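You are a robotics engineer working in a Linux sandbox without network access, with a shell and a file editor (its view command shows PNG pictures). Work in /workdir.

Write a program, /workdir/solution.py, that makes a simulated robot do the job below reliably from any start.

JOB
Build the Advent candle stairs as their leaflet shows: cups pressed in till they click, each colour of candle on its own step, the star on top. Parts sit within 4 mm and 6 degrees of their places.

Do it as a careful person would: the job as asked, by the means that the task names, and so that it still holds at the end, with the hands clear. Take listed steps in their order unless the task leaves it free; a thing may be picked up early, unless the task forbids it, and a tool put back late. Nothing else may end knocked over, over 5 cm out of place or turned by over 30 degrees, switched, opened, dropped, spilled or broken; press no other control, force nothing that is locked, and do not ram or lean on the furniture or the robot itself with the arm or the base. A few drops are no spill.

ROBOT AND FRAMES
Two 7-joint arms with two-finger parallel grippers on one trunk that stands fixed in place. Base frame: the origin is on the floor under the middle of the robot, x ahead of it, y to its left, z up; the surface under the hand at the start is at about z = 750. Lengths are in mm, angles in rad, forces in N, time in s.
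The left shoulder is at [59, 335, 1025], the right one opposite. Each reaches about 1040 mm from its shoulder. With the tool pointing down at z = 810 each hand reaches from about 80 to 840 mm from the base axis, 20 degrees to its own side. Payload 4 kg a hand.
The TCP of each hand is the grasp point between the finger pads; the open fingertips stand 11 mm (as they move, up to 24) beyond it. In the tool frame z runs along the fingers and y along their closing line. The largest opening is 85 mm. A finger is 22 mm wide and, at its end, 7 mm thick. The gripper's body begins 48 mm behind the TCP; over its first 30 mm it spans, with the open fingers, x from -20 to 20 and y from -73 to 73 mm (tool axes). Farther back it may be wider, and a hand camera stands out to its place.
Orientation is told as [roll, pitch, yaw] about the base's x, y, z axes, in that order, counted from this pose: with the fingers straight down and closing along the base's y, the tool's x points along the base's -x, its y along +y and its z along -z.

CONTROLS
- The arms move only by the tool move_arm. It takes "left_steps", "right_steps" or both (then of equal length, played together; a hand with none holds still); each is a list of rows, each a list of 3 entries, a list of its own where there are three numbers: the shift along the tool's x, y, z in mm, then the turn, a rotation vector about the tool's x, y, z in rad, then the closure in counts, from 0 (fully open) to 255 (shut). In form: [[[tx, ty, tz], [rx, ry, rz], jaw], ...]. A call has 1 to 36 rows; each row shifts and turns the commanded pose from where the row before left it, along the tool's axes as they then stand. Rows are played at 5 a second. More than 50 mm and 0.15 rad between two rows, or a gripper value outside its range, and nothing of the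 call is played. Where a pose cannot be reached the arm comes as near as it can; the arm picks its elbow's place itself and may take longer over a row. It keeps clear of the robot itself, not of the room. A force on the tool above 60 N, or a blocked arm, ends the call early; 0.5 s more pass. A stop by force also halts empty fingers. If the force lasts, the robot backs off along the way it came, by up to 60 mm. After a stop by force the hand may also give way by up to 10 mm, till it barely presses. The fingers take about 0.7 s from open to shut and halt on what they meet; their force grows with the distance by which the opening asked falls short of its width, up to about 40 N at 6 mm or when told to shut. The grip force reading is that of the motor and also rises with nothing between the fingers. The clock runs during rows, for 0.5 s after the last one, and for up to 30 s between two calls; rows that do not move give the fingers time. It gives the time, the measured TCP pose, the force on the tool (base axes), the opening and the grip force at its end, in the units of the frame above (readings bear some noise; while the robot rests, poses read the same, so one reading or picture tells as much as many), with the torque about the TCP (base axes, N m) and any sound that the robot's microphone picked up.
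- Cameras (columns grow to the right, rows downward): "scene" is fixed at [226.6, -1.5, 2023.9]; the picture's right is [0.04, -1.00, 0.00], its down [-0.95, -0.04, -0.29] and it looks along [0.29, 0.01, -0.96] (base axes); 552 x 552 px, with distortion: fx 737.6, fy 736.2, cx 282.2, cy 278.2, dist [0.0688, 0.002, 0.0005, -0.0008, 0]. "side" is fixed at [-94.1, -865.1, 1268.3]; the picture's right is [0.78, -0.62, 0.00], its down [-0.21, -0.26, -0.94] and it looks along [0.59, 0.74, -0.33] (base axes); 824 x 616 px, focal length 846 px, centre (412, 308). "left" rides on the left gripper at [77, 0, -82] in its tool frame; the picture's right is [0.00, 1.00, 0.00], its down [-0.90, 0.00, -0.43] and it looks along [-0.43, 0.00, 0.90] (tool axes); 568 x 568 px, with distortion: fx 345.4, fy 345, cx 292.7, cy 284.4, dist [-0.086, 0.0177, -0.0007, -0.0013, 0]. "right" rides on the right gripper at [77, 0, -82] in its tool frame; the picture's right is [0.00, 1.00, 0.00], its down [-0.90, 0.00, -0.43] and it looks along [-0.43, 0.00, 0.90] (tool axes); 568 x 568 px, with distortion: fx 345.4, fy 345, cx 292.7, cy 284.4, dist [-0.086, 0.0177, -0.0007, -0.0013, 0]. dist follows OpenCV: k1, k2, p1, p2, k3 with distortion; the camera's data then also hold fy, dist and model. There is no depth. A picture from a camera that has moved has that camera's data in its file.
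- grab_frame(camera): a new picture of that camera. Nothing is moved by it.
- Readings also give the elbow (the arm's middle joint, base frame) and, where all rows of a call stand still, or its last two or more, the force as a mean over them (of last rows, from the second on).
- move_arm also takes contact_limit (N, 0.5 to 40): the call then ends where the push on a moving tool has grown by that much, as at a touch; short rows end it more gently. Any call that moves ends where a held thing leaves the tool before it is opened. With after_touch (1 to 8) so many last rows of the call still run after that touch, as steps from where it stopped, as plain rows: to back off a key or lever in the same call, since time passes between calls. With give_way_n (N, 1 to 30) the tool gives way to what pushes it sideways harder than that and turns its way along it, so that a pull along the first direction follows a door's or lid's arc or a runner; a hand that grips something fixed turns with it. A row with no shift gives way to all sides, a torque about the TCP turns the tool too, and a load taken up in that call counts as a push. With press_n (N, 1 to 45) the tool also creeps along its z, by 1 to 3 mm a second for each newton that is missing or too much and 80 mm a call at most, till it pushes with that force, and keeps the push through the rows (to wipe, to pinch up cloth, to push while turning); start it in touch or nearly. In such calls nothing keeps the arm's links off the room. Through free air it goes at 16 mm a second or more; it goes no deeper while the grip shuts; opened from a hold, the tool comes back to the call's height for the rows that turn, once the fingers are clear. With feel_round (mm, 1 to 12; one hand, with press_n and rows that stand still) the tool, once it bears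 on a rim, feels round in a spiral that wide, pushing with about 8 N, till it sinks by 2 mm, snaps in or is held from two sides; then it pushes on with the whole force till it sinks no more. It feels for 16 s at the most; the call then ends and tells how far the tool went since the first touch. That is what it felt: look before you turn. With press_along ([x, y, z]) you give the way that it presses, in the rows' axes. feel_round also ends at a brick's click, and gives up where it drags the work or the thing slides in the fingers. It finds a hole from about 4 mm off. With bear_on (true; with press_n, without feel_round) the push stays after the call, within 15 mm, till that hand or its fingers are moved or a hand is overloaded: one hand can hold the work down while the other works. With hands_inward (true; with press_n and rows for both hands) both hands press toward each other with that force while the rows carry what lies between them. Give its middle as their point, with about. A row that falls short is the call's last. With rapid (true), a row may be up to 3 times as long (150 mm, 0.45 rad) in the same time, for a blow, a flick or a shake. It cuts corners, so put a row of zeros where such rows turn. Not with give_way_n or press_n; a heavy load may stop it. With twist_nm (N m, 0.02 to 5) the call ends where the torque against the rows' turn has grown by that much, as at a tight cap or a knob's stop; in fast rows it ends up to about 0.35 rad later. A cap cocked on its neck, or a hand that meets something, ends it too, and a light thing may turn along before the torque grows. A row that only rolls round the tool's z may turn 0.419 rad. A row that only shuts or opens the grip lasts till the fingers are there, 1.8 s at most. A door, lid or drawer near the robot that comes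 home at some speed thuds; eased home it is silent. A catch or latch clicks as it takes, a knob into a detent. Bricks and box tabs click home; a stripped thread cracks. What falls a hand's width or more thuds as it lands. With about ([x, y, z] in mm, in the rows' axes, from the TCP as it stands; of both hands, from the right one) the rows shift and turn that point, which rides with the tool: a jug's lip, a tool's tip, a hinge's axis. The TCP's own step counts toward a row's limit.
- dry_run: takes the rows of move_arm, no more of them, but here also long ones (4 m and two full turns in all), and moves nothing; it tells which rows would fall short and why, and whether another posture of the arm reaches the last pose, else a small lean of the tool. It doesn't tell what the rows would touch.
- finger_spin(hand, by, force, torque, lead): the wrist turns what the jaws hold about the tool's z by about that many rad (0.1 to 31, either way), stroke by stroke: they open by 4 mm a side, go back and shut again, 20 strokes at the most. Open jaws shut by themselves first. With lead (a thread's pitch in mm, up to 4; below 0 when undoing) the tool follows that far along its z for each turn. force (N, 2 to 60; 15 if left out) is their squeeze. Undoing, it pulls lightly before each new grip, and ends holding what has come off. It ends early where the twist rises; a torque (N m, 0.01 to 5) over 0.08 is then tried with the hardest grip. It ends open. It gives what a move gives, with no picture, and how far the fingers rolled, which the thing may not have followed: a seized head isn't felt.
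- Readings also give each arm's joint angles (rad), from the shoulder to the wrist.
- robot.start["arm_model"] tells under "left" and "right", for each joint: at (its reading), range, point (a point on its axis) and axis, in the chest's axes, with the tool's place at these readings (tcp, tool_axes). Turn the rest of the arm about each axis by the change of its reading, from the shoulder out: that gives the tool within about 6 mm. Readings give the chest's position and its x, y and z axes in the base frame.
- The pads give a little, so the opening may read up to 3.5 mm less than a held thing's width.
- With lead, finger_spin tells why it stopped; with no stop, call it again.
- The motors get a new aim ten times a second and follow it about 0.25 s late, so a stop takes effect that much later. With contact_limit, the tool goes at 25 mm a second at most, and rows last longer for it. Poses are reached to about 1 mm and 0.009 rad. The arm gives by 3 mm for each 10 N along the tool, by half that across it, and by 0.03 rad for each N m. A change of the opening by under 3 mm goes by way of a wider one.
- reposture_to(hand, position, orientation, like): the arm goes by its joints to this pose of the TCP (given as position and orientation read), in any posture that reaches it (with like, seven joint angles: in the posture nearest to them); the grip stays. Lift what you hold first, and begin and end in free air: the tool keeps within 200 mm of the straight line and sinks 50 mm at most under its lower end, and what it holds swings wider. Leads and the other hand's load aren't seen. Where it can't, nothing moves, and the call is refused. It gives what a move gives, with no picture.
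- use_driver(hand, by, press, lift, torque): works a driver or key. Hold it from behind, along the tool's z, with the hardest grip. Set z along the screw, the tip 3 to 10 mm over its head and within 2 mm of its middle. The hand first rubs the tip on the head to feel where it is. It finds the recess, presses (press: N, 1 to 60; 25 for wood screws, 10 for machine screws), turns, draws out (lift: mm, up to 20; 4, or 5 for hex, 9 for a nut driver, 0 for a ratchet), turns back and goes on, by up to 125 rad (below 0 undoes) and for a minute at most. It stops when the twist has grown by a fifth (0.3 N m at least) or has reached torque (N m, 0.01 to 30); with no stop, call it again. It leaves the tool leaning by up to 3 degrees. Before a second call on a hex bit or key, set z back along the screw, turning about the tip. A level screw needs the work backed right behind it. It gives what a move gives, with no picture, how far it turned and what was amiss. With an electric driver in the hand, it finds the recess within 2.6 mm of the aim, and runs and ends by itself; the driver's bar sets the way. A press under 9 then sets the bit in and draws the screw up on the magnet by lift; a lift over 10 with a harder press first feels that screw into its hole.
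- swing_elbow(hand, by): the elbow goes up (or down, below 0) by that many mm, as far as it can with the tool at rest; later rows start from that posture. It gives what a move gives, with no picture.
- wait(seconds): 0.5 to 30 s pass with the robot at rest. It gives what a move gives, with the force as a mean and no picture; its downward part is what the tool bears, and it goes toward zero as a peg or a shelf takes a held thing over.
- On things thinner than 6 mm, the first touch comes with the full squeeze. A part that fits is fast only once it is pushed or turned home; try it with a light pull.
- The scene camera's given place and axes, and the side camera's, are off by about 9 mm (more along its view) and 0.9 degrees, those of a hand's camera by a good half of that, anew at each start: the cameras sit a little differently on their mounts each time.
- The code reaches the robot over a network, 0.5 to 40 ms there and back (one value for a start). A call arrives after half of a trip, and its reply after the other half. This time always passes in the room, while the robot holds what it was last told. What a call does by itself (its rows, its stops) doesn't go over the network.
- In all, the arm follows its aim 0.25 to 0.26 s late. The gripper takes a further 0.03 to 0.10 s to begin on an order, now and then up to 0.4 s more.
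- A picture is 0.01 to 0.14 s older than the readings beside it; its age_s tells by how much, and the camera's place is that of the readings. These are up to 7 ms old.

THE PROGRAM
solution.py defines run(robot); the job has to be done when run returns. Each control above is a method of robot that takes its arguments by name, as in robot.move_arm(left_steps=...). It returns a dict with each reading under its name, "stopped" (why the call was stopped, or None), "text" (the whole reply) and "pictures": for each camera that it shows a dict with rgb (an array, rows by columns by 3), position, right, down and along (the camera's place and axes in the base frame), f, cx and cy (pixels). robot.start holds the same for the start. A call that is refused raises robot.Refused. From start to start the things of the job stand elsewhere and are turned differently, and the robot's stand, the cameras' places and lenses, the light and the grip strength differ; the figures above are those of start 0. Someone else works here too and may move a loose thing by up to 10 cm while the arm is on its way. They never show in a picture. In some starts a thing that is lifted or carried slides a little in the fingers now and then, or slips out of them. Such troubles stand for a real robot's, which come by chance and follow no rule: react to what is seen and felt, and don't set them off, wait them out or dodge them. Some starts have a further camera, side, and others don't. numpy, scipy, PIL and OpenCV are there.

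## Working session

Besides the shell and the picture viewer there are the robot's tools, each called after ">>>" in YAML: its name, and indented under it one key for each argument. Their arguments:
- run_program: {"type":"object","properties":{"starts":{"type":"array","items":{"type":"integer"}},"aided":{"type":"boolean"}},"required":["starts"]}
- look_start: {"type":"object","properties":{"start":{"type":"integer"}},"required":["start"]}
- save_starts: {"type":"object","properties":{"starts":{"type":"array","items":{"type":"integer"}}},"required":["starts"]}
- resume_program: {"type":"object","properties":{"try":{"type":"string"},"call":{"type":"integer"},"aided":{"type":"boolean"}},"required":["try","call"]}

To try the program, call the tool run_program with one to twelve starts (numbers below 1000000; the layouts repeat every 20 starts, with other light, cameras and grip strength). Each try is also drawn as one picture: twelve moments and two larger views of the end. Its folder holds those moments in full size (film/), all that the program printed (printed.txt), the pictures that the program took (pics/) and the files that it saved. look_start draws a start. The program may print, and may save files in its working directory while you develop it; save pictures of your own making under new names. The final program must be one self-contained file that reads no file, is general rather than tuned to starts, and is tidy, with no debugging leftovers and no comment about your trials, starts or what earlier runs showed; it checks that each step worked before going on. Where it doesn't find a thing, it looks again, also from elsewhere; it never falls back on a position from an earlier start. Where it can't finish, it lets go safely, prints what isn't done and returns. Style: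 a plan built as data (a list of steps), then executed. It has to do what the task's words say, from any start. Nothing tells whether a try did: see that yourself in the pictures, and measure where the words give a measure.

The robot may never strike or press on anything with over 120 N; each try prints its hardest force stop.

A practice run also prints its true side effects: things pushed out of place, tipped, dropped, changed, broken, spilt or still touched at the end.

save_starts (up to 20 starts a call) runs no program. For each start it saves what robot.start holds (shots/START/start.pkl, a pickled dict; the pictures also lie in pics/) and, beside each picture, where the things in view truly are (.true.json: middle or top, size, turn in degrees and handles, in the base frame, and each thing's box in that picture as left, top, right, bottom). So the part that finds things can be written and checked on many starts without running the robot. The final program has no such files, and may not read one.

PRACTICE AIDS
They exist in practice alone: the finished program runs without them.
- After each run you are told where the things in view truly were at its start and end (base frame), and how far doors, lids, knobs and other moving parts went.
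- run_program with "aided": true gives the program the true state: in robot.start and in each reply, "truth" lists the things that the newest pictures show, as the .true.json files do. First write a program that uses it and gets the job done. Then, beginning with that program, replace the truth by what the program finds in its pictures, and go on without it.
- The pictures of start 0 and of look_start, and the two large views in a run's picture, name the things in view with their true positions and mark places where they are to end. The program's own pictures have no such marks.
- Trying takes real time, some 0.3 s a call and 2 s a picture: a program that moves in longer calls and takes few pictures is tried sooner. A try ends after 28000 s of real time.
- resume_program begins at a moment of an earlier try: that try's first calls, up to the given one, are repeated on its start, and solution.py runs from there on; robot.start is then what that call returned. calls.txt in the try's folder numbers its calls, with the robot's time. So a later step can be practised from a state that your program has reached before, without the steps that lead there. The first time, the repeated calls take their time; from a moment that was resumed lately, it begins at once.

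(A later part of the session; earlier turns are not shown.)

View /workdir/my/t.png

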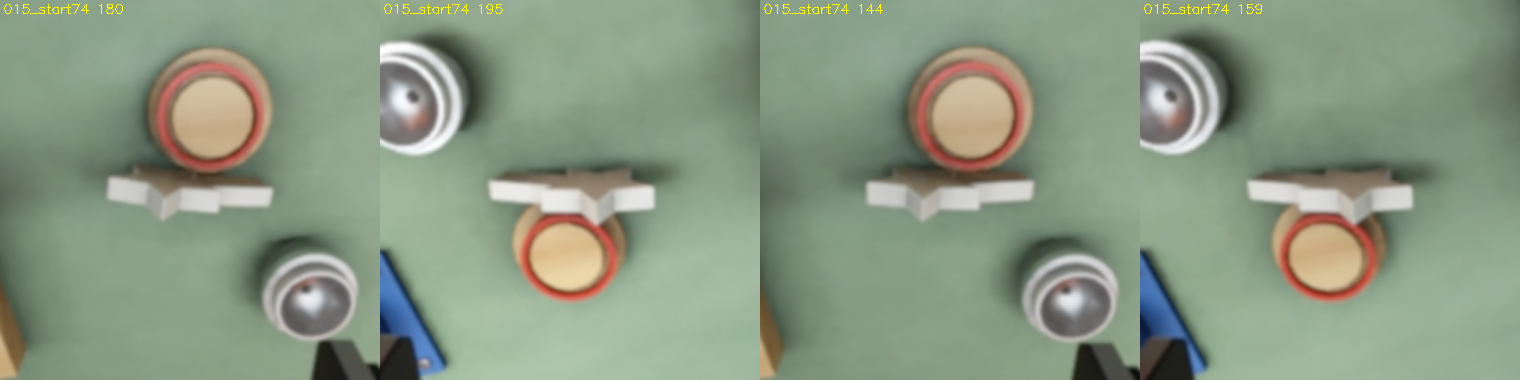

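```bash
cd /workdir; ls; wc -l src/*.py; cat my/build.sh; cat my/drop.py; cat my/which.py
```

```text
__pycache__
my
pics
runs
shots
solution.py
src
start0
  332 src/a_geom.py
  278 src/b_view.py
  285 src/c_find.py
  129 src/d_scene.py
  176 src/e_arm.py
  236 src/f_plan.py
  460 src/g_job.py
 1896 total
#!/bin/bash
cd /workdir
if [ "$1" = final ]; then cat src/*.py > solution.py; else cat src/*.py my/dev.py ${@:2} > solution.py; fi
python3 -m py_compile solution.py && wc -l solution.py

# ======== development: let go of some parts on their way, to practise recovery
DROPS = set()
def _choose(j, r):
    rng = np.random.default_rng(int(abs(r.start["left_position"][0] * 977 + r.start["right_position"][1] * 13)) + SEED)
    DROPS.update(PLAN[i] for i in [*rng.choice(4, NCUP, replace=False), *4 + rng.choice(4, NCANDLE, replace=False), *[8] * int(rng.random() < PSTAR)])
_wrap(Job, "__init__", _choose)
_wrap(Job, "advance", lambda j, step: _J.__setitem__("step", step))
_travel = Job.travel
def _dropping(j, hand, goal, opening=None):
    load = hand.load
    if load and _J.get("step") in DROPS:
        DROPS.remove(_J["step"])
        rng = np.random.default_rng(int(abs(hand.pose[0, 3] * 1000)))
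        path = route(j.scene, hand, hand.pose, goal, body(hand.opening, load))
        n = 1 if rng.random() < 0.4 else int(rng.integers(1, len(path) + 1))
        hand.move(path[:n], 22)
        _log(f"DROP {load.colour or load.kind} at {hand.held[0].middle} step {n}/{len(path)}")
        hand.load = None; hand.work_fingers(hand.grip.width + 6); hand.load = load; hand.work_fingers(0)
    return _travel(j, hand, goal, opening)
Job.travel = _dropping
SEED, NCUP, NCANDLE, PSTAR = 2, 0, 1, 1
```

```bash
cd /workdir; cat src/a_geom.py src/b_view.py
```

```text
"""Builds the Advent candle stairs: four cups, four coloured candles, then the star.

Everything is located with the hand cameras, by fitting known shapes to the edges in the
pictures. Lengths are in mm, angles in rad, and a pose is a 4 x 4 matrix in the base frame.
"""
import copy
import itertools
from collections import Counter, namedtuple
from functools import cached_property, lru_cache

import cv2
import numpy as np
from scipy.optimize import least_squares
from scipy.spatial import ConvexHull
from scipy.spatial.transform import Rotation

# The leaflet's steps in their order: (part, colour, step of the holder counted from the lowest).
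PLAN = [
    ("cup", None, 0),
    ("cup", None, 1),
    ("cup", None, 2),
    ("cup", None, 3),
    ("candle", "red", 0),
    ("candle", "yellow", 1),
    ("candle", "green", 2),
    ("candle", "blue", 3),
    ("star", None, 4),
]

TABLE = 750.0
UP = np.array([0.0, 0.0, 1.0])


# ---------------------------------------------------------------- poses

def turn(vector):
    return cv2.Rodrigues(np.asarray(vector, float))[0]


def turn_vector(matrix):
    return Rotation.from_matrix(matrix).as_rotvec()


def pose(place=(0, 0, 0), axes=None):
    result = np.eye(4)
    result[:3, 3] = place
    if axes is not None:
        result[:3, :3] = axes
    return result


def upright(x, y, yaw=0.0, z=TABLE):
    return pose((x, y, z), turn([0, 0, yaw]))


def inverse(frame):
    return pose(-frame[:3, :3].T @ frame[:3, 3], frame[:3, :3].T)


def apply(frame, points):
    return np.asarray(points, float) @ frame[:3, :3].T + frame[:3, 3]


def shifted(frame, shift):
    return pose(frame[:3, 3] + shift, frame[:3, :3])


def nudged(frame, change, pivot=(0, 0, 0)):
    """The frame shifted by change[:3] and turned by change[3:] about pivot, in its parent's axes."""
    spin, centre = turn(change[3:]), apply(frame, pivot)
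    return pose(centre + change[:3] + spin @ (frame[:3, 3] - centre), spin @ frame[:3, :3])


def unit(vectors):
    vectors = np.asarray(vectors, float)
    return vectors / (np.linalg.norm(vectors, axis=-1, keepdims=True) + 1e-12)


def angle(a, b):
    return float(np.arccos(np.clip(unit(a) @ unit(b), -1, 1)))


def swing(a, b):
    """The smallest turn that takes direction a to direction b, as a rotation vector."""
    return unit(np.cross(a, b)) * angle(a, b)


def yaw_of(frame):
    return float(np.arctan2(frame[1, 0], frame[0, 0]))


def wrapped(value):
    return (value + np.pi) % (2 * np.pi) - np.pi


# ---------------------------------------------------------------- shapes

def box(xs, ys, zs):
    return np.array(list(itertools.product(xs, ys, zs)), float)


def ring(radius, z, count=16, x=0.0):
    around = np.arange(count) * 2 * np.pi / count
    return np.c_[x + radius * np.cos(around), radius * np.sin(around), np.full(count, float(z))]


def lathe(*profile):
    return np.vstack([ring(radius, z) for radius, z in profile])


def rectangle(x, length, width, z):
    return np.array([[x + a * length / 2, b * width / 2, z] for a, b in ((-1, -1), (1, -1), (1, 1), (-1, 1))])


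def line(a, b, spacing):
    """Points along an edge, each followed by the edge's direction; the corners are left out."""
    length = np.linalg.norm(b - a)
    count = max(1, round(length / spacing))
    margin = min(0.25, 1.5 / length)
    share = margin + (1 - 2 * margin) * (np.arange(count)[:, None] + 0.5) / count
    return np.c_[a + share * (b - a), np.tile(unit(b - a), (count, 1))]


def outline(corners, spacing):
    return np.vstack([line(a, b, spacing) for a, b in zip(corners, np.roll(corners, -1, 0))])


def prism(bottom, top, spacing):
    sides = [line(a, b, spacing) for a, b in zip(bottom, top)]
    return np.vstack([outline(bottom, spacing), outline(top, spacing)] + sides)


def circle(radius, z, count, x=0.0):
    points = ring(radius, z, count, x)
    return np.c_[points, unit(np.cross(UP, points - [x, 0, z]))]


class Shape:
    """A union of convex solids, with its sharp edges and the (radius, z) profiles of its round faces."""

    def __init__(self, solids, edges=(), profiles=()):
        self.solids = solids
        self.planes = [np.unique(ConvexHull(solid).equations.round(5), axis=0) for solid in solids]
        self.edges = np.vstack(edges) if len(edges) else np.zeros((0, 6))
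        corners = np.vstack(solids)
        self.middle = (corners.min(0) + corners.max(0)) / 2
        self.radius = np.linalg.norm(corners - self.middle, axis=1).max()
        flanks, bends = [np.zeros((0, 3))], [np.zeros((0, 8))]
        for profile in profiles:
            slopes = [(r1 - r0) / (z1 - z0) for (r0, z0), (r1, z1) in zip(profile, profile[1:])]
            for start, end, slope in zip(profile, profile[1:], slopes):
                points = line(np.r_[start, 0.0], np.r_[end, 0.0], 0.8 if slope else 2.0)
                flanks.append(np.c_[points[:, :2], np.full(len(points), slope)])
            for (radius, z), below, above in zip(profile[1:], slopes, slopes[1:]):
                bends.append(np.c_[circle(radius, z, 48), np.tile([below, above], (48, 1))])
        self.flanks, self.bends = np.vstack(flanks), np.vstack(bends)

    def contour(self, eye):
        """Edge points and directions, with the limbs of the round faces as seen from eye."""
        rays = eye - self.bends[:, :3]
        facing = (rays[:, :2] * unit(self.bends[:, :2])).sum(1)[:, None] - self.bends[:, 6:] * rays[:, 2:]
        parts = [self.edges, self.bends[facing.prod(1) < 0, :6]]
        radius, z, slope = self.flanks.T
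        cosine = (radius + slope * (eye[2] - z)) / (np.hypot(eye[0], eye[1]) + 1e-9)
        radius, z, slope, cosine = (values[np.abs(cosine) < 0.98] for values in (radius, z, slope, cosine))
        for side in (-1, 1):
            around = np.arctan2(eye[1], eye[0]) + side * np.arccos(cosine)
            points = np.c_[radius * np.cos(around), radius * np.sin(around), z]
            normals = np.c_[np.cos(around), np.sin(around), -slope]
            parts.append(np.c_[points, unit(np.cross(normals, eye - points))])
        return np.vstack(parts)

    def hides(self, points, eye, grown):
        """Which of the points the shape, grown by that much, covers when seen from eye."""
        hidden = np.zeros(len(points), bool)
        for planes in self.planes:
            near = points @ planes[:, :3].T + planes[:, 3] - grown
            far = planes[:, :3] @ eye + planes[:, 3] - grown
            with np.errstate(divide="ignore", invalid="ignore"):
                crossing = near / (near - far)
            enter = np.where(near > 0, np.where(far > 0, np.inf, crossing), 0).max(1)
            leave = np.where((near <= 0) & (far > 0), crossing, 1).min(1)
            hidden |= enter < leave
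        return hidden

    def distance(self, points):
        """A lower bound of each point's distance from the shape, below zero inside it."""
        return np.min([(points @ planes[:, :3].T + planes[:, 3]).max(1) for planes in self.planes], 0)


def block_shape(length, width, height, marks):
    bottom, top = rectangle(0, length, width, 0), rectangle(0, length, width, height)
    return Shape([np.vstack([bottom, top])], [prism(bottom, top, 5)] + marks)


STEPS = [(48.0 * (index - 2), 24.0 + 12 * index) for index in range(5)]


def holder_shape():
    solids, edges = [], [outline(rectangle(0, 240, 64, 0), 6)]
    for index, (x, z) in enumerate(STEPS):
        solids.append(box((x - 24, 120), (-32, 32), (0, z)))
        edges.append(outline(rectangle(x, 48, 64, z), 3))
        edges.append(circle(6.7, z, 12, x) if index < 4 else outline(rectangle(x, 22.4, 14.4, z), 4))
    return Shape(solids, edges)


def star_shape():
    around = np.arange(10) * np.pi / 5
    reach = np.where(np.arange(10) % 2, 14.3, 30.0)
    front, back = (np.c_[reach * np.sin(around), np.full(10, y), 58 + reach * np.cos(around)] for y in (-6, 6))
    pieces = [[k, (k + 1) % 10, (k + 5) % 10, k - 1] for k in range(0, 10, 2)] + [[1, 3, 5, 7, 9]]
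    foot, neck = rectangle(0, 18, 10, 0.5), rectangle(0, 18, 10, 46)
    return Shape([np.vstack([front[piece], back[piece]]) for piece in pieces] + [np.vstack([foot - UP / 2, neck])],
                 [prism(front, back, 2.5), prism(foot, neck, 2.5)])


def leaflet_shape():
    face = np.array([[-210, 0, 0], [210, 0, 0], [210, 134, 265], [-210, 134, 265]], float)
    return Shape([np.vstack([face, box((-210, 210), (193,), (0,))])], [outline(face, 8)])


WAX = [(10, 0), (10, 86), (6.6, 95), (2, 100)]
SHAPES = {
    "holder": holder_shape(),
    "cup block": block_shape(216, 56, 22, [circle(6.8, 22, 12, x) for x in (-78, -26, 26, 78)]),
    "candle block": block_shape(170, 60, 30, []),
    "star block": block_shape(140, 72, 30, [circle(11.5, 30, 16, 40), outline(rectangle(-40, 14, 22, 30), 4)]),
    "leaflet": leaflet_shape(),
    "cup": Shape([lathe((5, 0), (5, 13)), lathe((13, 12), (19, 14.7), (19, 16.2)), lathe((13, 14), (13, 36))],
                 [circle(5, 0, 12), circle(19, 16.2, 48), circle(19, 14.7, 24), circle(13, 16.5, 24),
                  circle(13, 36, 48), circle(11.4, 36, 32)],
                 [[(5, 0), (5, 12)], [(13, 16), (13, 36)]]),
    "candle": Shape([lathe(*WAX)], [circle(10, 0, 40)], [WAX]),
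    "star": star_shape(),
}


def fingertip(opening):
    """How far the fingertips stand beyond the TCP."""
    return 24.0 - 13.0 * ((opening / 2 - 5) / 37.7) ** 2


def gripper_solids(opening, tip):
    """The fingers, their links and the palm, in the tool frame."""
    half = opening / 2
    solids = [box((-17, 17), (-22, 22), (-80, -54)), lathe((39, -72), (39, -140))]
    for side in (-1, 1):
        def link(*sections):
            return np.vstack([box((-x, x), (side * y0, side * y1), (z,)) for x, y0, y1, z in sections])
        solids.append(link((11, half, half + 7, tip), (11, half, half + 7, tip - 38)))
        solids.append(link((8, half + 6, half + 13, tip - 12), (9, half + 2, half + 17, tip - 38)))
        solids.append(link((12, half + 1, half + 17, tip - 36), (16, half + 1, half + 31, tip - 50)))
        solids.append(link((20, half + 1, half + 31, tip - 50), (20, 5, 68, -80), (20, 5, 68, -95)))
    return solids


@lru_cache(maxsize=None)
def gripper_in_view(opening):
    """The gripper as it hides things from its camera; the bevelled fingertips hide a little less."""
    return Shape(gripper_solids(opening, fingertip(opening) - 3))


def skin(solids, spacing):
    """Points spread over the surfaces of convex solids."""
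    points = []
    for solid in solids:
        for corners in solid[ConvexHull(solid).simplices]:
            count = int(np.linalg.norm(corners - np.roll(corners, 1, 0), axis=1).max() / spacing) + 1
            shares = [(a, b, count - a - b) for a in range(count + 1) for b in range(count + 1 - a)]
            points.append(np.array(shares) / count @ corners)
    points = np.vstack(solids + points)
    return points[np.unique((points / spacing).round(), axis=0, return_index=True)[1]]


@lru_cache(maxsize=None)
def hand_skin(*openings):
    """Points on the gripper at these openings, on its camera and on the wrist, in the tool frame."""
    grippers = [gripper_solids(opening, fingertip(opening)) for opening in openings]
    fingers = [solid for solids in grippers for solid in solids[2::4]]
    camera, housing = box((40, 112), (-22, 22), (-128, -70)), box((0, 90), (-50, 50), (-190, -140))
    wrist = lathe((48, -140), (50, -360))
    return np.vstack([skin(fingers, 5), skin(grippers[-1] + [camera], 11), skin([housing, wrist], 20)])


@lru_cache(maxsize=None)
def part_skin(kind):
    return skin(SHAPES[kind].solids, 6)


class Thing:
    """A shape at a pose; seat names the socket that a part stands in."""

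    def __init__(self, kind, frame, colour=None, seat=None, shape=None):
        self.kind, self.pose, self.colour, self.seat = kind, frame, colour, seat
        self.shape = shape or SHAPES[kind]

    @property
    def middle(self):
        return apply(self.pose, self.shape.middle)

    @property
    def tilt(self):
        return angle(self.pose[:3, 2], UP)

    def at(self, frame):
        return Thing(self.kind, frame, self.colour, self.seat, self.shape)

    def distance(self, points):
        return self.shape.distance(apply(inverse(self.pose), points))


# A place for a part: the part's pose in it, in the fixture's frame, and how deep it sits.
Socket = namedtuple("Socket", "fixture kind index place depth")
SOCKETS = (
    [Socket("holder", "cup", i, (x, 0, z - 12, 0), 12) for i, (x, z) in enumerate(STEPS[:4])]
    + [Socket("holder", "candle", i, (x, 0, z + 4, 0), 20) for i, (x, z) in enumerate(STEPS[:4])]
    + [Socket("holder", "star", 4, (96, 0, 56, 0), 16)]
    + [Socket("cup block", "cup", i, (52 * i - 78, 0, 10, 0), 12) for i in range(4)]
    + [Socket("candle block", "candle", i, (55 * i - 55, 0, 8, 0), 22) for i in range(3)]
    + [Socket("star block", "candle", 0, (40, 0, 8, 0), 22)]
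    + [Socket("star block", "star", 0, (-40, 0, 14, np.pi / 2), 16)]
)


def holder_socket(kind, index):
    return next(socket for socket in SOCKETS if socket[:3] == ("holder", kind, index))


def seated_pose(socket, fixture):
    x, y, z, yaw = socket.place
    return fixture.pose @ upright(x, y, yaw, z)


# ---------------------------------------------------------------- pictures and edge fitting

# Colours as paths through (log red/green, log blue/green), counted from the table's colour.
TINTS = {
    "table": [(0.0, 0.03), (0.0, -0.03)],
    "white": [(0.2, 0.2), (0.26, 0.13)],
    "wood": [(0.37, -0.02), (0.55, -0.38), (0.85, -0.7)],
    "gold": [(0.26, -0.15), (0.33, -0.7), (0.5, -1.3), (0.9, -1.5), (1.1, -1.0)],
    "red": [(0.95, -0.15), (1.7, 0.0)],
    "green": [(-0.15, -0.45), (-0.6, -0.45)],
    "blue": [(0.15, 0.6), (-0.1, 1.0)],
}


@lru_cache(maxsize=None)
def tint_table():
    """The nearest tint for each cell of a grid of colours, 50 cells to the unit."""
    cells = np.stack(np.meshgrid(*[np.arange(256) / 50 - 2.56] * 2, indexing="ij"), -1)
    distances = []
    for path in map(np.array, TINTS.values()):
        spots = np.vstack([np.linspace(a, b, 16) for a, b in zip(path, path[1:])])
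        distances.append(np.min([np.linalg.norm(cells - spot, axis=2) for spot in spots], 0))
    return np.argmin(distances, 0).astype(np.uint8)


class View:
    """A picture of a hand camera; the hand's mount is the correction of the camera's given pose."""

    def __init__(self, picture, hand):
        self.hand, self.tool = hand, hand.pose
        self.given = pose(picture["position"], unit([picture["right"], picture["down"], picture["along"]]).T)
        self.gripper = Thing("gripper", self.tool, shape=gripper_in_view(round(hand.opening, 1)))
        self.focal = float(picture["f"]), float(picture.get("fy", picture["f"]))
        self.centre = float(picture["cx"]), float(picture["cy"])
        self.distortion = [float(value) for value in picture.get("dist", np.zeros(5))]
        self.rgb = cv2.GaussianBlur(np.asarray(picture["rgb"], np.float32), (0, 0), 0.7)
        self.size = np.array(self.rgb.shape[1::-1])
        self.tones = np.sqrt(self.rgb + 12)

    def relative_to(self, frame):
        """The same picture for things that are posed in that frame."""
        twin = copy.copy(self)
        twin.given, twin.tool = inverse(frame) @ self.given, inverse(frame) @ self.tool
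        twin.gripper = self.gripper.at(twin.tool)
        return twin

    @property
    def camera(self):
        return self.given @ self.hand.mount

    @property
    def chroma(self):
        logs = np.log(cv2.GaussianBlur(self.rgb, (0, 0), 0.8) + 4)
        return logs[..., [0, 2]] - logs[..., [1]]

    def table_chroma(self):
        """The most common colour of the table below the hand."""
        ground = lattice((120, 10), (250, 10), (0, 1)) + [*self.tool[:2, 3], TABLE]
        pixels = self.pixels(ground)
        columns, rows = pixels[self.inside(pixels)].astype(int).T
        colours = self.chroma[rows, columns][self.clear[rows, columns]]
        alike = np.linalg.norm(colours[:, None] - colours, axis=2) < 0.06
        return np.median(colours[alike[alike.sum(1).argmax()]], 0)

    @cached_property
    def tints(self):
        cells = np.clip((self.chroma - self.hand.table_chroma + 2.56) * 50 + 0.5, 0, 255).astype(int)
        return tint_table()[cells[..., 0], cells[..., 1]]

    def tinted(self, *names):
        return np.isin(self.tints, [list(TINTS).index(name) for name in names])

    @cached_property
    def clear(self):
        """The part of the picture that the gripper leaves free."""
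        return ~self.covered([self.gripper], 4)

    @cached_property
    def grain(self):
        """The edges' directions as (cos, sin) of the doubled angle, scaled by how firm they are."""
        tones = 2 * self.tones - self.tones.mean(2, keepdims=True)
        dx, dy = (cv2.Sobel(tones, cv2.CV_32F, *order, scale=0.25) for order in ((1, 0), (0, 1)))
        xx, xy, yy = (dx * dx).sum(2), (dx * dy).sum(2), (dy * dy).sum(2)
        return cv2.GaussianBlur(np.dstack([xx - yy, 2 * xy]) / (xx + yy + 1.0)[..., None], (0, 0), 0.9)

    def project(self, points):
        """Pixels of points that are given in the camera's frame."""
        k1, k2, p1, p2, k3 = self.distortion
        depth = np.maximum(points[..., 2], 5.0)
        x, y = np.clip(points[..., 0] / depth, -2.5, 2.5), np.clip(points[..., 1] / depth, -2.5, 2.5)
        square = x * x + y * y
        radial = 1 + square * (k1 + square * (k2 + square * k3))
        (fx, fy), (cx, cy) = self.focal, self.centre
        return np.stack([cx + fx * (x * radial + 2 * p1 * x * y + p2 * (square + 2 * x * x)),
                         cy + fy * (y * radial + p1 * (square + 2 * y * y) + 2 * p2 * x * y)], -1)

    def pixels(self, points):
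        return self.project(apply(inverse(self.camera), points))

    def inside(self, pixels, margin=4):
        return ((pixels >= margin) & (pixels < self.size - margin)).all(-1)

    def shows(self, point):
        pixel = self.pixels(point)
        return self.inside(pixel) and self.clear[int(pixel[1]), int(pixel[0])]

    def takes_in(self, thing):
        """Whether enough of a thing's edges lie in the picture to tell if it is there."""
        return len(self.contour(thing)[0]) >= 50

    def covered(self, things, grown=0):
        """A mask of the things, grown by that many pixels."""
        mask = np.zeros(self.rgb.shape[:2], np.uint8)
        for thing in things:
            for solid in thing.shape.solids:
                pixels = self.pixels(apply(thing.pose, np.vstack([solid, (solid + np.roll(solid, 1, 0)) / 2])))
                cv2.fillConvexPoly(mask, cv2.convexHull(pixels.round().astype(np.int32)), 1)
        if grown:
            mask = cv2.dilate(mask, np.ones((2 * grown + 1, 2 * grown + 1), np.uint8))
        return mask > 0

    def contour(self, thing, others=(), camera=None):
        """The thing's visible edge points in its own frame, with their pixels and normals."""
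        camera = self.camera if camera is None else camera
        local = inverse(camera) @ thing.pose
        eye = inverse(local)[:3, 3]
        edges = thing.shape.contour(eye)
        edges = edges[self.inside(self.project(apply(local, edges[:, :3])))]
        edges = edges[~thing.shape.hides(edges[:, :3], eye, -0.2)]
        for other in [self.gripper, *others]:
            relative = inverse(other.pose) @ thing.pose
            if not may_cover(other.shape, thing.shape, relative, eye):
                continue
            grown = 0.4 if other is self.gripper else -0.2
            edges = edges[~other.shape.hides(apply(relative, edges[:, :3]), apply(relative, eye), grown)]
        pixels = self.project(apply(local, edges[:, :3]))
        along = unit(self.project(apply(local, edges[:, :3] + 0.2 * edges[:, 3:])) - pixels)
        return edges[:, :3], pixels, along[:, ::-1] * [-1, 1]

    def profiles(self, pixels, normals, reach):
        """The colour contrast along each normal, every half pixel from -reach to reach."""
        offsets = np.arange(-2 * reach - 2, 2 * reach + 3) / 2
        spots = pixels[:, None] + offsets[:, None] * normals[:, None]
        along = normals[:, None, ::-1] * [1, -1]
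        tones = sum(sample(self.tones, spots + side * along) for side in (-1.2, 0, 1.2)) / 3
        change = tones[:, 4:] - tones[:, :-4]
        grey = change.mean(2, keepdims=True)
        return np.linalg.norm(grey + 2 * (change - grey), axis=2)

    def match(self, pixels, normals, reach):
        """The offset of the most likely edge along each normal, and a weight for it."""
        contrast = self.profiles(pixels, normals, reach)
        offsets = np.arange(-2 * reach + 1, 2 * reach) / 2
        before, at, after = contrast[:, :-2], contrast[:, 1:-1], contrast[:, 2:]
        merit = np.where((at >= before) & (at > after), firm(at) * np.exp(-(offsets / reach) ** 2), 0)
        rows, best = np.arange(len(pixels)), merit.argmax(1)
        before, at, after = before[rows, best], at[rows, best], after[rows, best]
        fine = 0.25 * (after - before) / np.maximum(2 * at - before - after, 1e-6)
        found = merit[rows, best] > 0
        return np.where(found, offsets[best] + fine, reach), firm(at) * found


def may_cover(front, back, relative, eye):
    """Whether two shapes' bounding spheres overlap as seen from eye, which is in the frame of back."""
    rays = [front.middle - apply(relative, eye), apply(relative, back.middle) - apply(relative, eye)]
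    sines = np.array([front.radius, back.radius]) / np.linalg.norm(rays, axis=1)
    return sines.max() >= 1 or angle(*rays) < np.arcsin(sines).sum()


def firm(contrast):
    """How surely a contrast is an edge and not grain, from 0 to 1."""
    return contrast ** 2 / (contrast ** 2 + 0.8 ** 2)


def sample(image, pixels, outside=None):
    border = cv2.BORDER_REPLICATE if outside is None else cv2.BORDER_CONSTANT
    return cv2.remap(image, np.ascontiguousarray(pixels, np.float32), None, cv2.INTER_LINEAR,
                     borderMode=border, borderValue=outside or 0)


def fit_edges(arrange, spread, reaches):
    """Finds the values for which arrange(values), a list of (view, camera, thing, others), fits best.

    spread is how far each value is expected to be from zero, reaches the search widths in pixels.
    """
    spread = np.asarray(spread, float)
    values = np.zeros(len(spread))
    for reach in reaches:
        arrangement = arrange(values)
        varied = [arrange(values + 1e-3 * step) for step in np.diag(spread)]
        slopes, offsets, weights = [np.zeros((0, len(spread)))], [[]], [[]]
        for index, (view, camera, thing, others) in enumerate(arrangement):
            points, pixels, normals = view.contour(thing, others, camera)
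            if len(points) == 0:
                continue
            moved = [view.project(apply(inverse(other[index][1]) @ other[index][2].pose, points)) for other in varied]
            slopes.append(1e3 * ((np.array(moved) - pixels) * normals).sum(2).T)
            offset, weight = view.match(pixels, normals, reach)
            offsets.append(offset)
            weights.append(weight)
        slopes, offsets, weights = np.vstack(slopes), np.concatenate(offsets), np.concatenate(weights)
        step = np.zeros(len(spread))
        for width in np.geomspace(0.6 * reach, max(0.5, 0.18 * reach), 6):
            trust = weights / (1 + ((offsets - slopes @ step) / width) ** 2) ** 2
            normal = slopes.T @ (slopes * trust[:, None]) + np.eye(len(spread))
            step = np.linalg.solve(normal, slopes.T @ (trust * offsets) - values / spread)
        values = values + step * spread
    return values


def refined(thing, views, others, spread, reaches=(6, 4, 3, 2), axes=np.eye(3)):
    """The thing moved to fit the views; spread holds three shifts and three turns in the given axes."""
    spread = np.asarray(spread, float)
    freedom = np.kron(np.eye(2), axes)[:, spread > 0]
    cameras = [view.camera for view in views]

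    def moved(values):
        return thing.at(nudged(thing.pose, freedom @ values, thing.shape.middle))

    def arrange(values):
        trial = moved(values)
        return [(view, camera, trial, others) for view, camera in zip(views, cameras)]

    return moved(fit_edges(arrange, spread[spread > 0], reaches))


def support(thing, views, others=(), shift=None):
    """The share of the thing's visible edges that the views confirm, or of those that a shift would move."""
    confirmed, total = 0.0, 10
    for view in views:
        points, pixels, normals = view.contour(thing, others)
        if len(points):
            offsets, weights = view.match(pixels, normals, 3)
            telling = np.ones(len(points))
            if shift is not None:
                telling = np.abs(((view.pixels(apply(thing.pose, points + shift)) - pixels) * normals).sum(1))
            confirmed += (telling * weights * np.exp(-(offsets / 1.2) ** 2)).sum()
            total += telling.sum()
    return confirmed / total


def lattice(*axes):
    """All combinations of values; each axis is given as (largest size, step)."""
    return np.array(list(itertools.product(*[np.arange(-(size // step), size // step + 1) * step for size, step in axes])))


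def searched(thing, views, others, frames, shifts, keep=1):
    """The thing at those of the frames, each with its best shift (in its own axes), that suit the views best."""
    results = []
    for frame in frames:
        scores, count = np.zeros(len(shifts)), 20
        for view in views:
            points, _, normals = view.contour(thing.at(frame), others)
            stride = 1 + len(points) // 130
            points, normals = points[::stride], normals[::stride]
            if len(points):
                local = inverse(view.camera) @ frame
                pixels = view.project(np.float32(apply(local, points)) + np.float32(shifts @ local[:3, :3].T)[:, None])
                doubled = np.c_[normals[:, 0] ** 2 - normals[:, 1] ** 2, 2 * normals[:, 0] * normals[:, 1]]
                scores += stride * (sample(view.grain, pixels, 0).reshape(len(shifts), -1) @ doubled.ravel())
                count += stride * len(points)
        results.append((scores.max() / count, frame @ pose(shifts[scores.argmax()])))
    results.sort(key=lambda result: -result[0])
    return [thing.at(frame) for _, frame in results[:keep]]


def tint_shares(thing, views, others=()):
    """The share of each tint within the thing's visible outline; all zero if it is not in view."""
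    counts = np.zeros(len(TINTS))
    for view in views:
        eye = view.camera[:3, 3]
        nearer = [other for other in others if np.linalg.norm(other.middle - eye) < np.linalg.norm(thing.middle - eye)
                  and other.kind in ("cup", "candle", "star")]
        own = cv2.erode(view.covered([thing]).astype(np.uint8), np.ones((3, 3), np.uint8)) > 0
        counts += np.bincount(view.tints[own & view.clear & ~view.covered(nearer)], minlength=len(TINTS))
    return dict(zip(TINTS, counts / (counts.sum() + 30)))
```

```bash
cd /workdir; cat src/c_find.py src/d_scene.py
```

```text
# ---------------------------------------------------------------- finding things

FIXTURES = {"holder": (240, 64, 48), "star block": (140, 72, 30), "candle block": (170, 60, 30),
            "cup block": (216, 56, 22)}
COLOURS = {"red": "red", "yellow": "gold", "green": "green", "blue": "blue"}
CONVINCING = 0.4
CELL = 4.0
GROUND = np.stack(np.meshgrid(np.arange(120, 940, CELL), np.arange(-720, 720, CELL), indexing="ij"), -1)
FLAT = np.array([1, 1, 0, 0, 0, 0.02])


def nearest_cell(point):
    return np.unravel_index(np.linalg.norm(GROUND - point[:2], axis=2).argmin(), GROUND.shape[:2])


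def ground_maps(views, masks, z):
    """For each view its mask laid out on the ground grid at height z."""
    points = np.dstack([GROUND, np.full(GROUND.shape[:2], z)])
    return np.array([sample(np.asarray(mask, np.float32), view.pixels(points), 0) for view, mask in zip(views, masks)])


def ground_share(views, masks, usable, z):
    """For each cell of the ground grid at height z, the share of the views of it in which the mask is set."""
    both = ground_maps(views, [np.dstack([mask * use, use]) for mask, use in zip(masks, usable)], z).sum(0)
    return both[..., 0] / (both[..., 1] + 0.2)


def table_area(views):
    """For each cell of the ground grid, how far it lies inside the table's edge; zero outside."""
    table = ground_maps(views, [view.tinted("table") & view.clear for view in views], TABLE).max(0) > 0.5
    table = cv2.morphologyEx(table.astype(np.uint8), cv2.MORPH_OPEN, np.ones((5, 5), np.uint8))
    if table.any():
        cv2.fillConvexPoly(table, cv2.convexHull(cv2.findNonZero(table)), 1)
    return CELL * cv2.distanceTransform(np.pad(table, 1), cv2.DIST_L2, 3)[1:-1, 1:-1]


def footprint(things):
    """The cells of the ground grid that the things stand on."""
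    cells = np.c_[GROUND.reshape(-1, 2), np.full(GROUND.size // 2, TABLE + 5)]
    inside = np.zeros(len(cells), bool)
    for thing in things:
        near = np.linalg.norm(cells - thing.middle, axis=1) < thing.shape.radius
        inside[near] |= thing.distance(cells[near]) < 0
    return inside.reshape(GROUND.shape[:2])


def peaks(scores, count, apart):
    """The best cells of a map, at least that many mm apart."""
    scores, found = scores.copy(), []
    while len(found) < count and scores.max() > 0:
        cell = np.unravel_index(scores.argmax(), scores.shape)
        found.append(cell)
        scores[np.linalg.norm(GROUND - GROUND[cell], axis=2) < apart] = 0
    return found


def tracked(thing, views, others, reach, height=0.0):
    """A thing that stands flat, found again within reach of its pose."""
    yaws = lattice((min(reach / 100, 0.13), 0.025))[:, 0]
    frames = [nudged(thing.pose, np.array([0, 0, 0, 0, 0, yaw])) for yaw in yaws]
    step = np.clip(reach / 8, 1, 2)
    best = searched(thing, views, others, frames, lattice((reach, step), (reach, step), (0, 1)))[0]
    return refined(best, views, others, 2 * FLAT + [0, 0, height, 0, 0, 0], (5, 3, 2))


def find_fixture(kind, views, others, height=0.0):
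    """The holder or a block, wherever it stands; None if the views do not show it."""
    length, width, top = FIXTURES[kind]
    masks = [view.tinted("wood") / 2 + ~view.tinted("table") / 2 for view in views]
    wood = ground_share(views, masks, [view.clear for view in views], TABLE + top) * (table_area(views) > 0)
    wood[footprint(others)] = 0
    offsets = lattice((140, CELL), (140, CELL)).reshape(71, 71, 2)
    yaws, scores = np.arange(24) * np.pi / 24, []
    for yaw in yaws:
        outside = (np.abs(offsets @ turn([0, 0, yaw])[:2, :2]) - [length / 2, width / 2]).max(2)
        inner, rim = outside < 0, (outside > 3) & (outside < 16)
        scores.append(cv2.filter2D(wood, -1, np.float32(inner / inner.sum() - rim / rim.sum())))
    best, merit = None, 0.42
    for cell in peaks(np.max(scores, 0) - 0.25, 8, 50):
        yaw = yaws[np.argmax([score[cell] for score in scores])]
        for flip in (0, np.pi) if kind in ("holder", "star block") else (0,):
            trial = tracked(Thing(kind, upright(*GROUND[cell], yaw + flip)), views, others, 30, height)
            trial_merit = support(trial, views, others)
            if trial_merit > merit:
                best, merit = trial, trial_merit
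        if merit > 0.62:
            break
    return best


def find_leaflets(views):
    """The leaflets, from the straight near edges of the large white areas."""
    white = ground_share(views, [view.tinted("white") for view in views], [view.clear for view in views], TABLE)
    pieces = cv2.connectedComponentsWithStats((white > 0.45).astype(np.uint8))
    large = np.isin(pieces[1], 1 + np.flatnonzero(pieces[2][1:, cv2.CC_STAT_AREA] > 300))
    large &= (GROUND[..., 0] > 400) & (GROUND[..., 0] < 860)
    columns = np.flatnonzero(large.any(0))
    edge, leaflets = GROUND[large.argmax(0)[columns], columns], []
    while len(edge) > 20 and len(leaflets) < 4:
        lines = [(a, unit(b - a)) for a, b in zip(edge[::2], edge[16::2]) if abs(b[0] - a[0]) < 0.6 * (b[1] - a[1])]
        fits = [(np.abs((edge - a) @ [along[1], -along[0]]) < 4) & (np.abs((edge - a) @ along) < 300) for a, along in lines]
        on = max(fits, key=np.sum, default=np.zeros(len(edge), bool))
        if on.sum() < 20:
            break
        slope, offset = np.polyfit(edge[on, 1], edge[on, 0], 1)
        y = np.median(edge[on, 1])
        leaflet = Thing("leaflet", upright(offset + slope * y, y, np.arctan2(-1, -slope)))
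        frames = [nudged(leaflet.pose, np.r_[leaflet.pose[:3, 0] * slide, 0, 0, yaw])
                  for slide in np.arange(-160, 161, 40) for yaw in (-0.015, 0, 0.015)]
        leaflet = refined(searched(leaflet, views, [], frames, lattice((20, 2), (6, 2), (0, 1)))[0], views, [], 3 * FLAT)
        if support(leaflet, views) > 0.3:
            leaflets.append(leaflet)
            on |= np.abs(apply(inverse(leaflet.pose), np.c_[edge, 0 * edge[:, 0]])[:, 0]) < 230
        edge = edge[~on]
    return leaflets


def find_clutter(views, known):
    """Low obstacles for whatever else stands on the table."""
    usable = [view.clear & ~view.covered(known, 3) for view in views]
    other = ground_share(views, [~view.tinted("table") for view in views], usable, TABLE + 10) > 0.8
    other &= table_area(views) > 15
    count, pieces = cv2.connectedComponents(cv2.morphologyEx(other.astype(np.uint8), cv2.MORPH_OPEN, np.ones((4, 4))))
    clutter = []
    for piece in range(1, count):
        cells = GROUND[pieces == piece]
        for strip in np.array_split(cells, 1 + len(cells) // 300):
            corners = (cv2.convexHull(np.float32(strip))[:, 0] + lattice((2, 2), (2, 2))[:, None]).reshape(-1, 2)
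            solid = np.vstack([np.c_[corners, np.full(len(corners), z)] for z in (TABLE, TABLE + 60)])
            clutter.append(Thing("clutter", pose(), shape=Shape([solid[ConvexHull(solid).vertices]])))
    return clutter


def tints_of(part):
    """The tints in which a part shows; brass also mirrors the white of the lamps."""
    return {"cup": ("gold", "white"), "star": ("white",)}.get(part.kind) or (COLOURS[part.colour],)


def evidence(part, views, others):
    """How well edges and colours bear out a part at its pose, from 0 to 1."""
    shares = tint_shares(part, views, others)
    own = sum(shares[tint] for tint in tints_of(part)) / (0.12 if part.kind == "star" else 0.3)
    return min(1.0, own) * np.clip(1.3 - 3 * shares["table"], 0, 1) * support(part, views, others)


def likelihood(part, views, others):
    """The evidence for a loose part, less if it is one patch of a larger thing or rests in an unusual way."""
    surface = apply(part.pose, part_skin(part.kind))
    if not part.seat and any(np.mean(other.distance(surface) < -3) > 0.06 for other in others):
        return 0.0
    strange, total = 0, 20
    for view in views:
        rim = view.covered([part], 7) & view.clear & ~view.covered([part, *others], 3)
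        strange, total = strange + (rim & ~view.tinted("table")).sum(), total + rim.sum()
    return evidence(part, views, others) * (1 - 0.6 * strange / total) * (1 - 0.05 * part.tilt)


def closest(views, point, count):
    return sorted(views, key=lambda view: (not view.shows(point), np.linalg.norm(view.camera[:3, 3] - point)))[:count]


def find_seated(socket, fixture, views, others):
    """The part that stands in a socket, or sticks in it part of the way; None if there is none."""
    part = Thing(socket.kind, seated_pose(socket, fixture), seat=socket)
    shares = tint_shares(part, views, others)
    if socket.kind == "candle":
        part.colour = max(COLOURS, key=lambda colour: shares[COLOURS[colour]])
    best = refined(part, views, others, [0.5, 0.5, 0.5, 0.015, 0.015, 0], (3, 2))
    merit = evidence(best, views, others)
    if merit < 0.55 and sum(shares[tint] for tint in tints_of(part)) > 0.1:
        frames = [nudged(part.pose, np.r_[0, 0, 0, tilt, 0], (0, 0, socket.depth))
                  for tilt in lattice((0.25, 0.06), (0.25, 0.06))]
        stuck = searched(part, closest(views, part.middle, 3), others, frames, np.arange(socket.depth)[:, None] * UP)[0]
        stuck = refined(stuck, views, others, [0.7, 0.7, 2, 0.04, 0.04, 0.01], (4, 3, 2))
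        if evidence(stuck, views, others) > max(merit + 0.1, CONVINCING + 0.08):
            return stuck
    return best if merit > CONVINCING else None


def colour_spots(part, views, known, area, count):
    """Places in the area where the views agree on something of the part's colour that no known thing explains."""
    masks, usable = [], []
    for view in views:
        alike = [thing for thing in known if thing.kind not in FIXTURES]
        mask = view.tinted(*tints_of(part))
        if part.kind != "candle":
            mask = mask | (view.tinted("wood", "gold") & ~view.covered(known, 2))
        masks.append(mask)
        usable.append(view.clear & ~view.covered(alike, 2))
    heights = TABLE + np.arange(10, 110, 14)
    shares = np.array([ground_share(views, masks, usable, z) for z in heights]) ** 2
    shares = np.array([cv2.blur(share, (5, 5)) - 0.7 * cv2.blur(share, (21, 21)) for share in shares])
    shares *= np.linspace(1, 0.7, len(heights))[:, None, None] * area
    return [np.r_[GROUND[cell], heights[shares[(slice(None), *cell)].argmax()]]
            for cell in peaks(shares.max(0) - 0.06, count, 34)]


RESTING_TILTS = {"cup": (0, 0.82, 1.87, np.pi), "candle": (0, np.pi / 2), "star": (0, np.pi / 2)}


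def is_round(kind, tilt):
    """Whether a part with that tilt is the same from all sides."""
    return kind != "star" and np.sin(tilt) < 0.1


def resting(kind, tilt, azimuth, x, y, floor=TABLE):
    """The pose of a part that rests with that tilt, its middle over (x, y)."""
    axes = turn([0, 0, azimuth]) @ turn([0, tilt, 0])
    if kind == "star":
        axes = axes @ turn([0, 0, np.pi / 2])
    shape = SHAPES[kind]
    place = np.array([x, y, 0]) - axes @ shape.middle
    place[2] = floor - (np.vstack(shape.solids) @ axes[2]).min()
    return pose(place, axes)


def find_resting(part, spot, views, known):
    """The part near the spot, in the best of the ways in which it can rest on a level surface."""
    column = np.c_[np.tile(spot[:2], (50, 1)), TABLE + 2 * np.arange(50)]
    floors = {TABLE} | {float(column[thing.distance(column) < 0.1, 2].max(initial=TABLE))
                        for thing in known if thing.kind in FIXTURES}
    count, along = {"cup": (16, 8), "candle": (64, 40), "star": (40, 30)}[part.kind]
    views = [view for view in views if view.inside(view.pixels(spot), -40)]
    nearest, trials = closest(views, spot, 3), []
    for floor, tilt in itertools.product(floors, RESTING_TILTS[part.kind]):
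        azimuths = np.arange(1 if is_round(part.kind, tilt) else count) * 2 * np.pi / count
        frames = [resting(part.kind, tilt, azimuth, *spot[:2], floor) for azimuth in azimuths]
        shifts = lattice((along, 2), (8, 2), (0, 1)) @ frames[0][:3, :3]
        rough = searched(part, nearest, known, frames, shifts, keep=12)
        for trial in sorted(rough, key=lambda trial: -support(trial, nearest, known))[:3]:
            trials.append(refined(trial, views, known, [2, 2, 0, 0, 0, 0 if is_round(part.kind, tilt) else 0.12], (4, 3, 2)))
    return max(trials, key=lambda trial: likelihood(trial, views, known))


def find_leaning(part, spot, views, known):
    """The part near the spot in any attitude; this needs close views from several sides."""
    frames = []
    for tilt in np.arange(0, 2.4, 0.26):
        count = 1 + int(22 * np.sin(tilt))
        rolls = (-0.6, 0, 0.6, np.pi / 2) if part.kind == "star" else (0,)
        for azimuth, roll in itertools.product(np.arange(count) * 2 * np.pi / count, rolls):
            axes = resting(part.kind, tilt, azimuth, 0, 0)[:3, :3] @ turn([0, 0, roll])
            frames.append(pose(spot - axes @ part.shape.middle, axes))
    across, along, step = (8, 11, 2.6) if part.kind == "cup" else (16, 32, 4)
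    trials = searched(part, views, known, frames, lattice((across, step), (across, step), (along, step)), keep=10)
    trials = [refined(trial, views, known, [5, 5, 5, 0.2, 0.2, 0.2], (12, 8, 6, 4, 3, 2)) for trial in trials]
    return max(trials, key=lambda trial: likelihood(trial, views, known))


def calibrate(views, fixtures, parts, seen=None):
    """Corrects the camera mounts and the fixtures' poses so that all views agree.

    seen, if given, holds the first fixture as each view shows it alone and guides the first step.
    """
    hands = list(dict.fromkeys(view.hand for view in views))
    spread = np.r_[np.tile([5, 5, 5, 0.01, 0.01, 0.01], len(hands)), np.tile([6, 6, 0.04], len(fixtures))]

    def unpack(values):
        mounts = values[:6 * len(hands)].reshape(-1, 6)
        moves = values[6 * len(hands):].reshape(-1, 3)
        return ({hand: hand.mount @ pose(m[:3], turn(m[3:])) for hand, m in zip(hands, mounts)},
                [f.at(nudged(f.pose, np.r_[m[:2], 0, 0, 0, m[2]])) for f, m in zip(fixtures, moves)])

    def arrange(values):
        mounts, moved = unpack(values)
        return [(view, view.given @ mounts[view.hand], thing, [other for other in moved if other is not thing] + parts)
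                for view in views for thing in moved]

    def disagreement(values):
        mounts, moved = unpack(values * spread)
        corners = np.vstack([rectangle(x, 48, 64, z) for x, z in STEPS])
        return np.concatenate([values] + [
            (view.project(apply(inverse(view.given @ mounts[view.hand]) @ moved[0].pose, corners))
             - view.pixels(apply(alone.pose, corners))).ravel() for view, alone in zip(views, seen)])

    if seen:
        values = least_squares(disagreement, np.zeros(len(spread)), loss="soft_l1", f_scale=2).x * spread
    else:
        values = fit_edges(arrange, spread, (6, 4, 3, 2, 2))
    mounts, moved = unpack(values)
    for hand in hands:
        hand.mount = mounts[hand]
    return moved


# ---------------------------------------------------------------- what stands where

class Trouble(Exception):
    """Something is not as expected, so the table has to be looked over again."""


class Scene:
    """The holder, the blocks, the parts and the obstacles, as they were last seen."""

    def __init__(self):
        self.fixtures, self.parts, self.leaflets, self.clutter = {}, [], [], []
        self.clicked, self.refuted, self.examined, self.shoved = set(), [], [], []
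        self.area, self.background = None, footprint([])

    def known(self, but=None):
        return [thing for thing in [*self.fixtures.values(), *self.parts, *self.leaflets] if thing is not but]

    def part_in(self, socket):
        return next((part for part in self.parts if part.seat == socket), None)

    def seat(self, socket):
        return seated_pose(socket, self.fixtures[socket.fixture])

    def is_home(self, part):
        return bool(part.seat) and np.linalg.norm(part.middle - part.at(self.seat(part.seat)).middle) < 3

    def lying_over(self, socket):
        """The loose parts that bar the way into a socket."""
        surface = apply(self.seat(socket), part_skin(socket.kind))
        column = np.vstack([surface + rise * UP for rise in (0, 20, 40)])
        return [part for part in self.parts if not part.seat and part.distance(column).min() < 1]

    def is_free(self, socket):
        return socket.fixture in self.fixtures and not self.part_in(socket) and not self.lying_over(socket)

    def spare_sockets(self, kind):
        return [socket for socket in SOCKETS if socket.kind == kind and socket.fixture != "holder" and self.is_free(socket)]

    @property
    def level(self):
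        """The height above which only the leaflets are in the way."""
        tops = [apply(thing.pose, np.vstack(thing.shape.solids))[:, 2].max()
                for thing in [*self.fixtures.values(), *self.parts]]
        return max([TABLE + 108, *tops]) + 25

    def crowding(self, points, but=None):
        """A cost that grows as the points come close to things; infinite if they touch one."""
        cost = 0.0 if points[:, 2].min() > TABLE + 0.5 else np.inf
        for thing in self.known(but) + self.clutter:
            near = points[np.linalg.norm(points - thing.middle, axis=1) < thing.shape.radius + 25]
            if len(near):
                gap = thing.distance(near).min() - {"leaflet": 8, "clutter": 2}.get(thing.kind, 0)
                cost += np.inf if gap < 0.5 else max(0.0, 12 / (gap + 0.5) - 0.7)
        return cost

    def follow(self, kind, views, others=()):
        """Finds a fixture again, near its last pose or else anywhere; its parts go with it."""
        before = self.fixtures.get(kind)
        fixture = before and tracked(before, views, [*self.known(before), *others], 8)
        if not fixture or support(fixture, views, [*self.known(before), *others]) < 0.42:
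            fixture = find_fixture(kind, views, [other for other in self.fixtures.values() if other is not before])
        if not fixture:
            return False
        self.fixtures[kind] = fixture
        for part in self.parts:
            if part.seat and part.seat.fixture == kind:
                part.pose = fixture.pose @ inverse(before.pose) @ part.pose
        return True

    def seated_parts(self, fixture, views):
        found = []
        for socket in SOCKETS:
            if socket in self.clicked and socket.fixture == fixture.kind:
                found.append(Thing(socket.kind, seated_pose(socket, fixture), seat=socket))
            elif socket.fixture == fixture.kind:
                part = find_seated(socket, fixture, views, self.known(self.fixtures[fixture.kind]) + [fixture] + found)
                found += [part] if part else []
        return found

    def doubts(self, part):
        """How often a close look has not borne out a part at about this place."""
        return sum(np.linalg.norm(place - part.middle) < 15 for place in self.refuted)

    def spots(self, wanted, views, count):
        """Likely places of a loose part: on the table, within reach, and not on the other things there."""
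        area = (self.area > 5) & (GROUND[..., 0] < 800) & (np.abs(GROUND[..., 1]) < 660) & ~self.background
        return colour_spots(wanted, views, self.known(), area, count)

    def new_spots(self, wanted, views):
        """The three likeliest places that have had the fewest close looks."""
        def looks(spot):
            return sum(np.linalg.norm((place - spot)[:2]) < 25 for place in self.examined)

        return sorted(self.spots(wanted, views, 9), key=looks)[:3]

    def add_loose(self, wanted, count, views):
        """Adds up to that many parts of one sort that lie or stand outside the sockets."""
        def credit(part):
            return likelihood(part, views, self.known()) - 0.25 * self.doubts(part)

        trials = [find_resting(wanted, spot, views, self.known()) for spot in self.spots(wanted, views, count + 3)]
        for part in sorted(trials, key=credit, reverse=True):
            if count and credit(part) > CONVINCING + 0.08:
                self.parts.append(part)
                count -= 1

    def missing(self, held):
        """How many parts of each (kind, colour) are neither known nor among the held ones."""
        return Counter(step[:2] for step in PLAN) - Counter((part.kind, part.colour) for part in self.parts + held)

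    def read(self, views, held):
        """Takes everything anew from views of the whole table; held lists the parts in the hands."""
        self.parts, self.area = [], table_area(views)
        for kind in FIXTURES:
            if not self.follow(kind, views):
                self.fixtures.pop(kind, None)
        self.leaflets = self.leaflets or find_leaflets(views)
        for kind, fixture in list(self.fixtures.items()):
            ways = [fixture] + [fixture.at(fixture.pose @ upright(0, 0, np.pi, 0))] * (kind == "star block")
            self.fixtures[kind], seated = max(((way, self.seated_parts(way, views)) for way in ways),
                                              key=lambda pair: len(pair[1]))
            self.parts += seated
        for (kind, colour), count in self.missing(held).items():
            self.add_loose(Thing(kind, pose(), colour), count, views)
        self.clutter = find_clutter(views, self.known())
        if not self.missing(held):
            self.background = cv2.dilate(np.uint8(footprint(self.clutter)), np.ones((5, 5), np.uint8)) > 0
```

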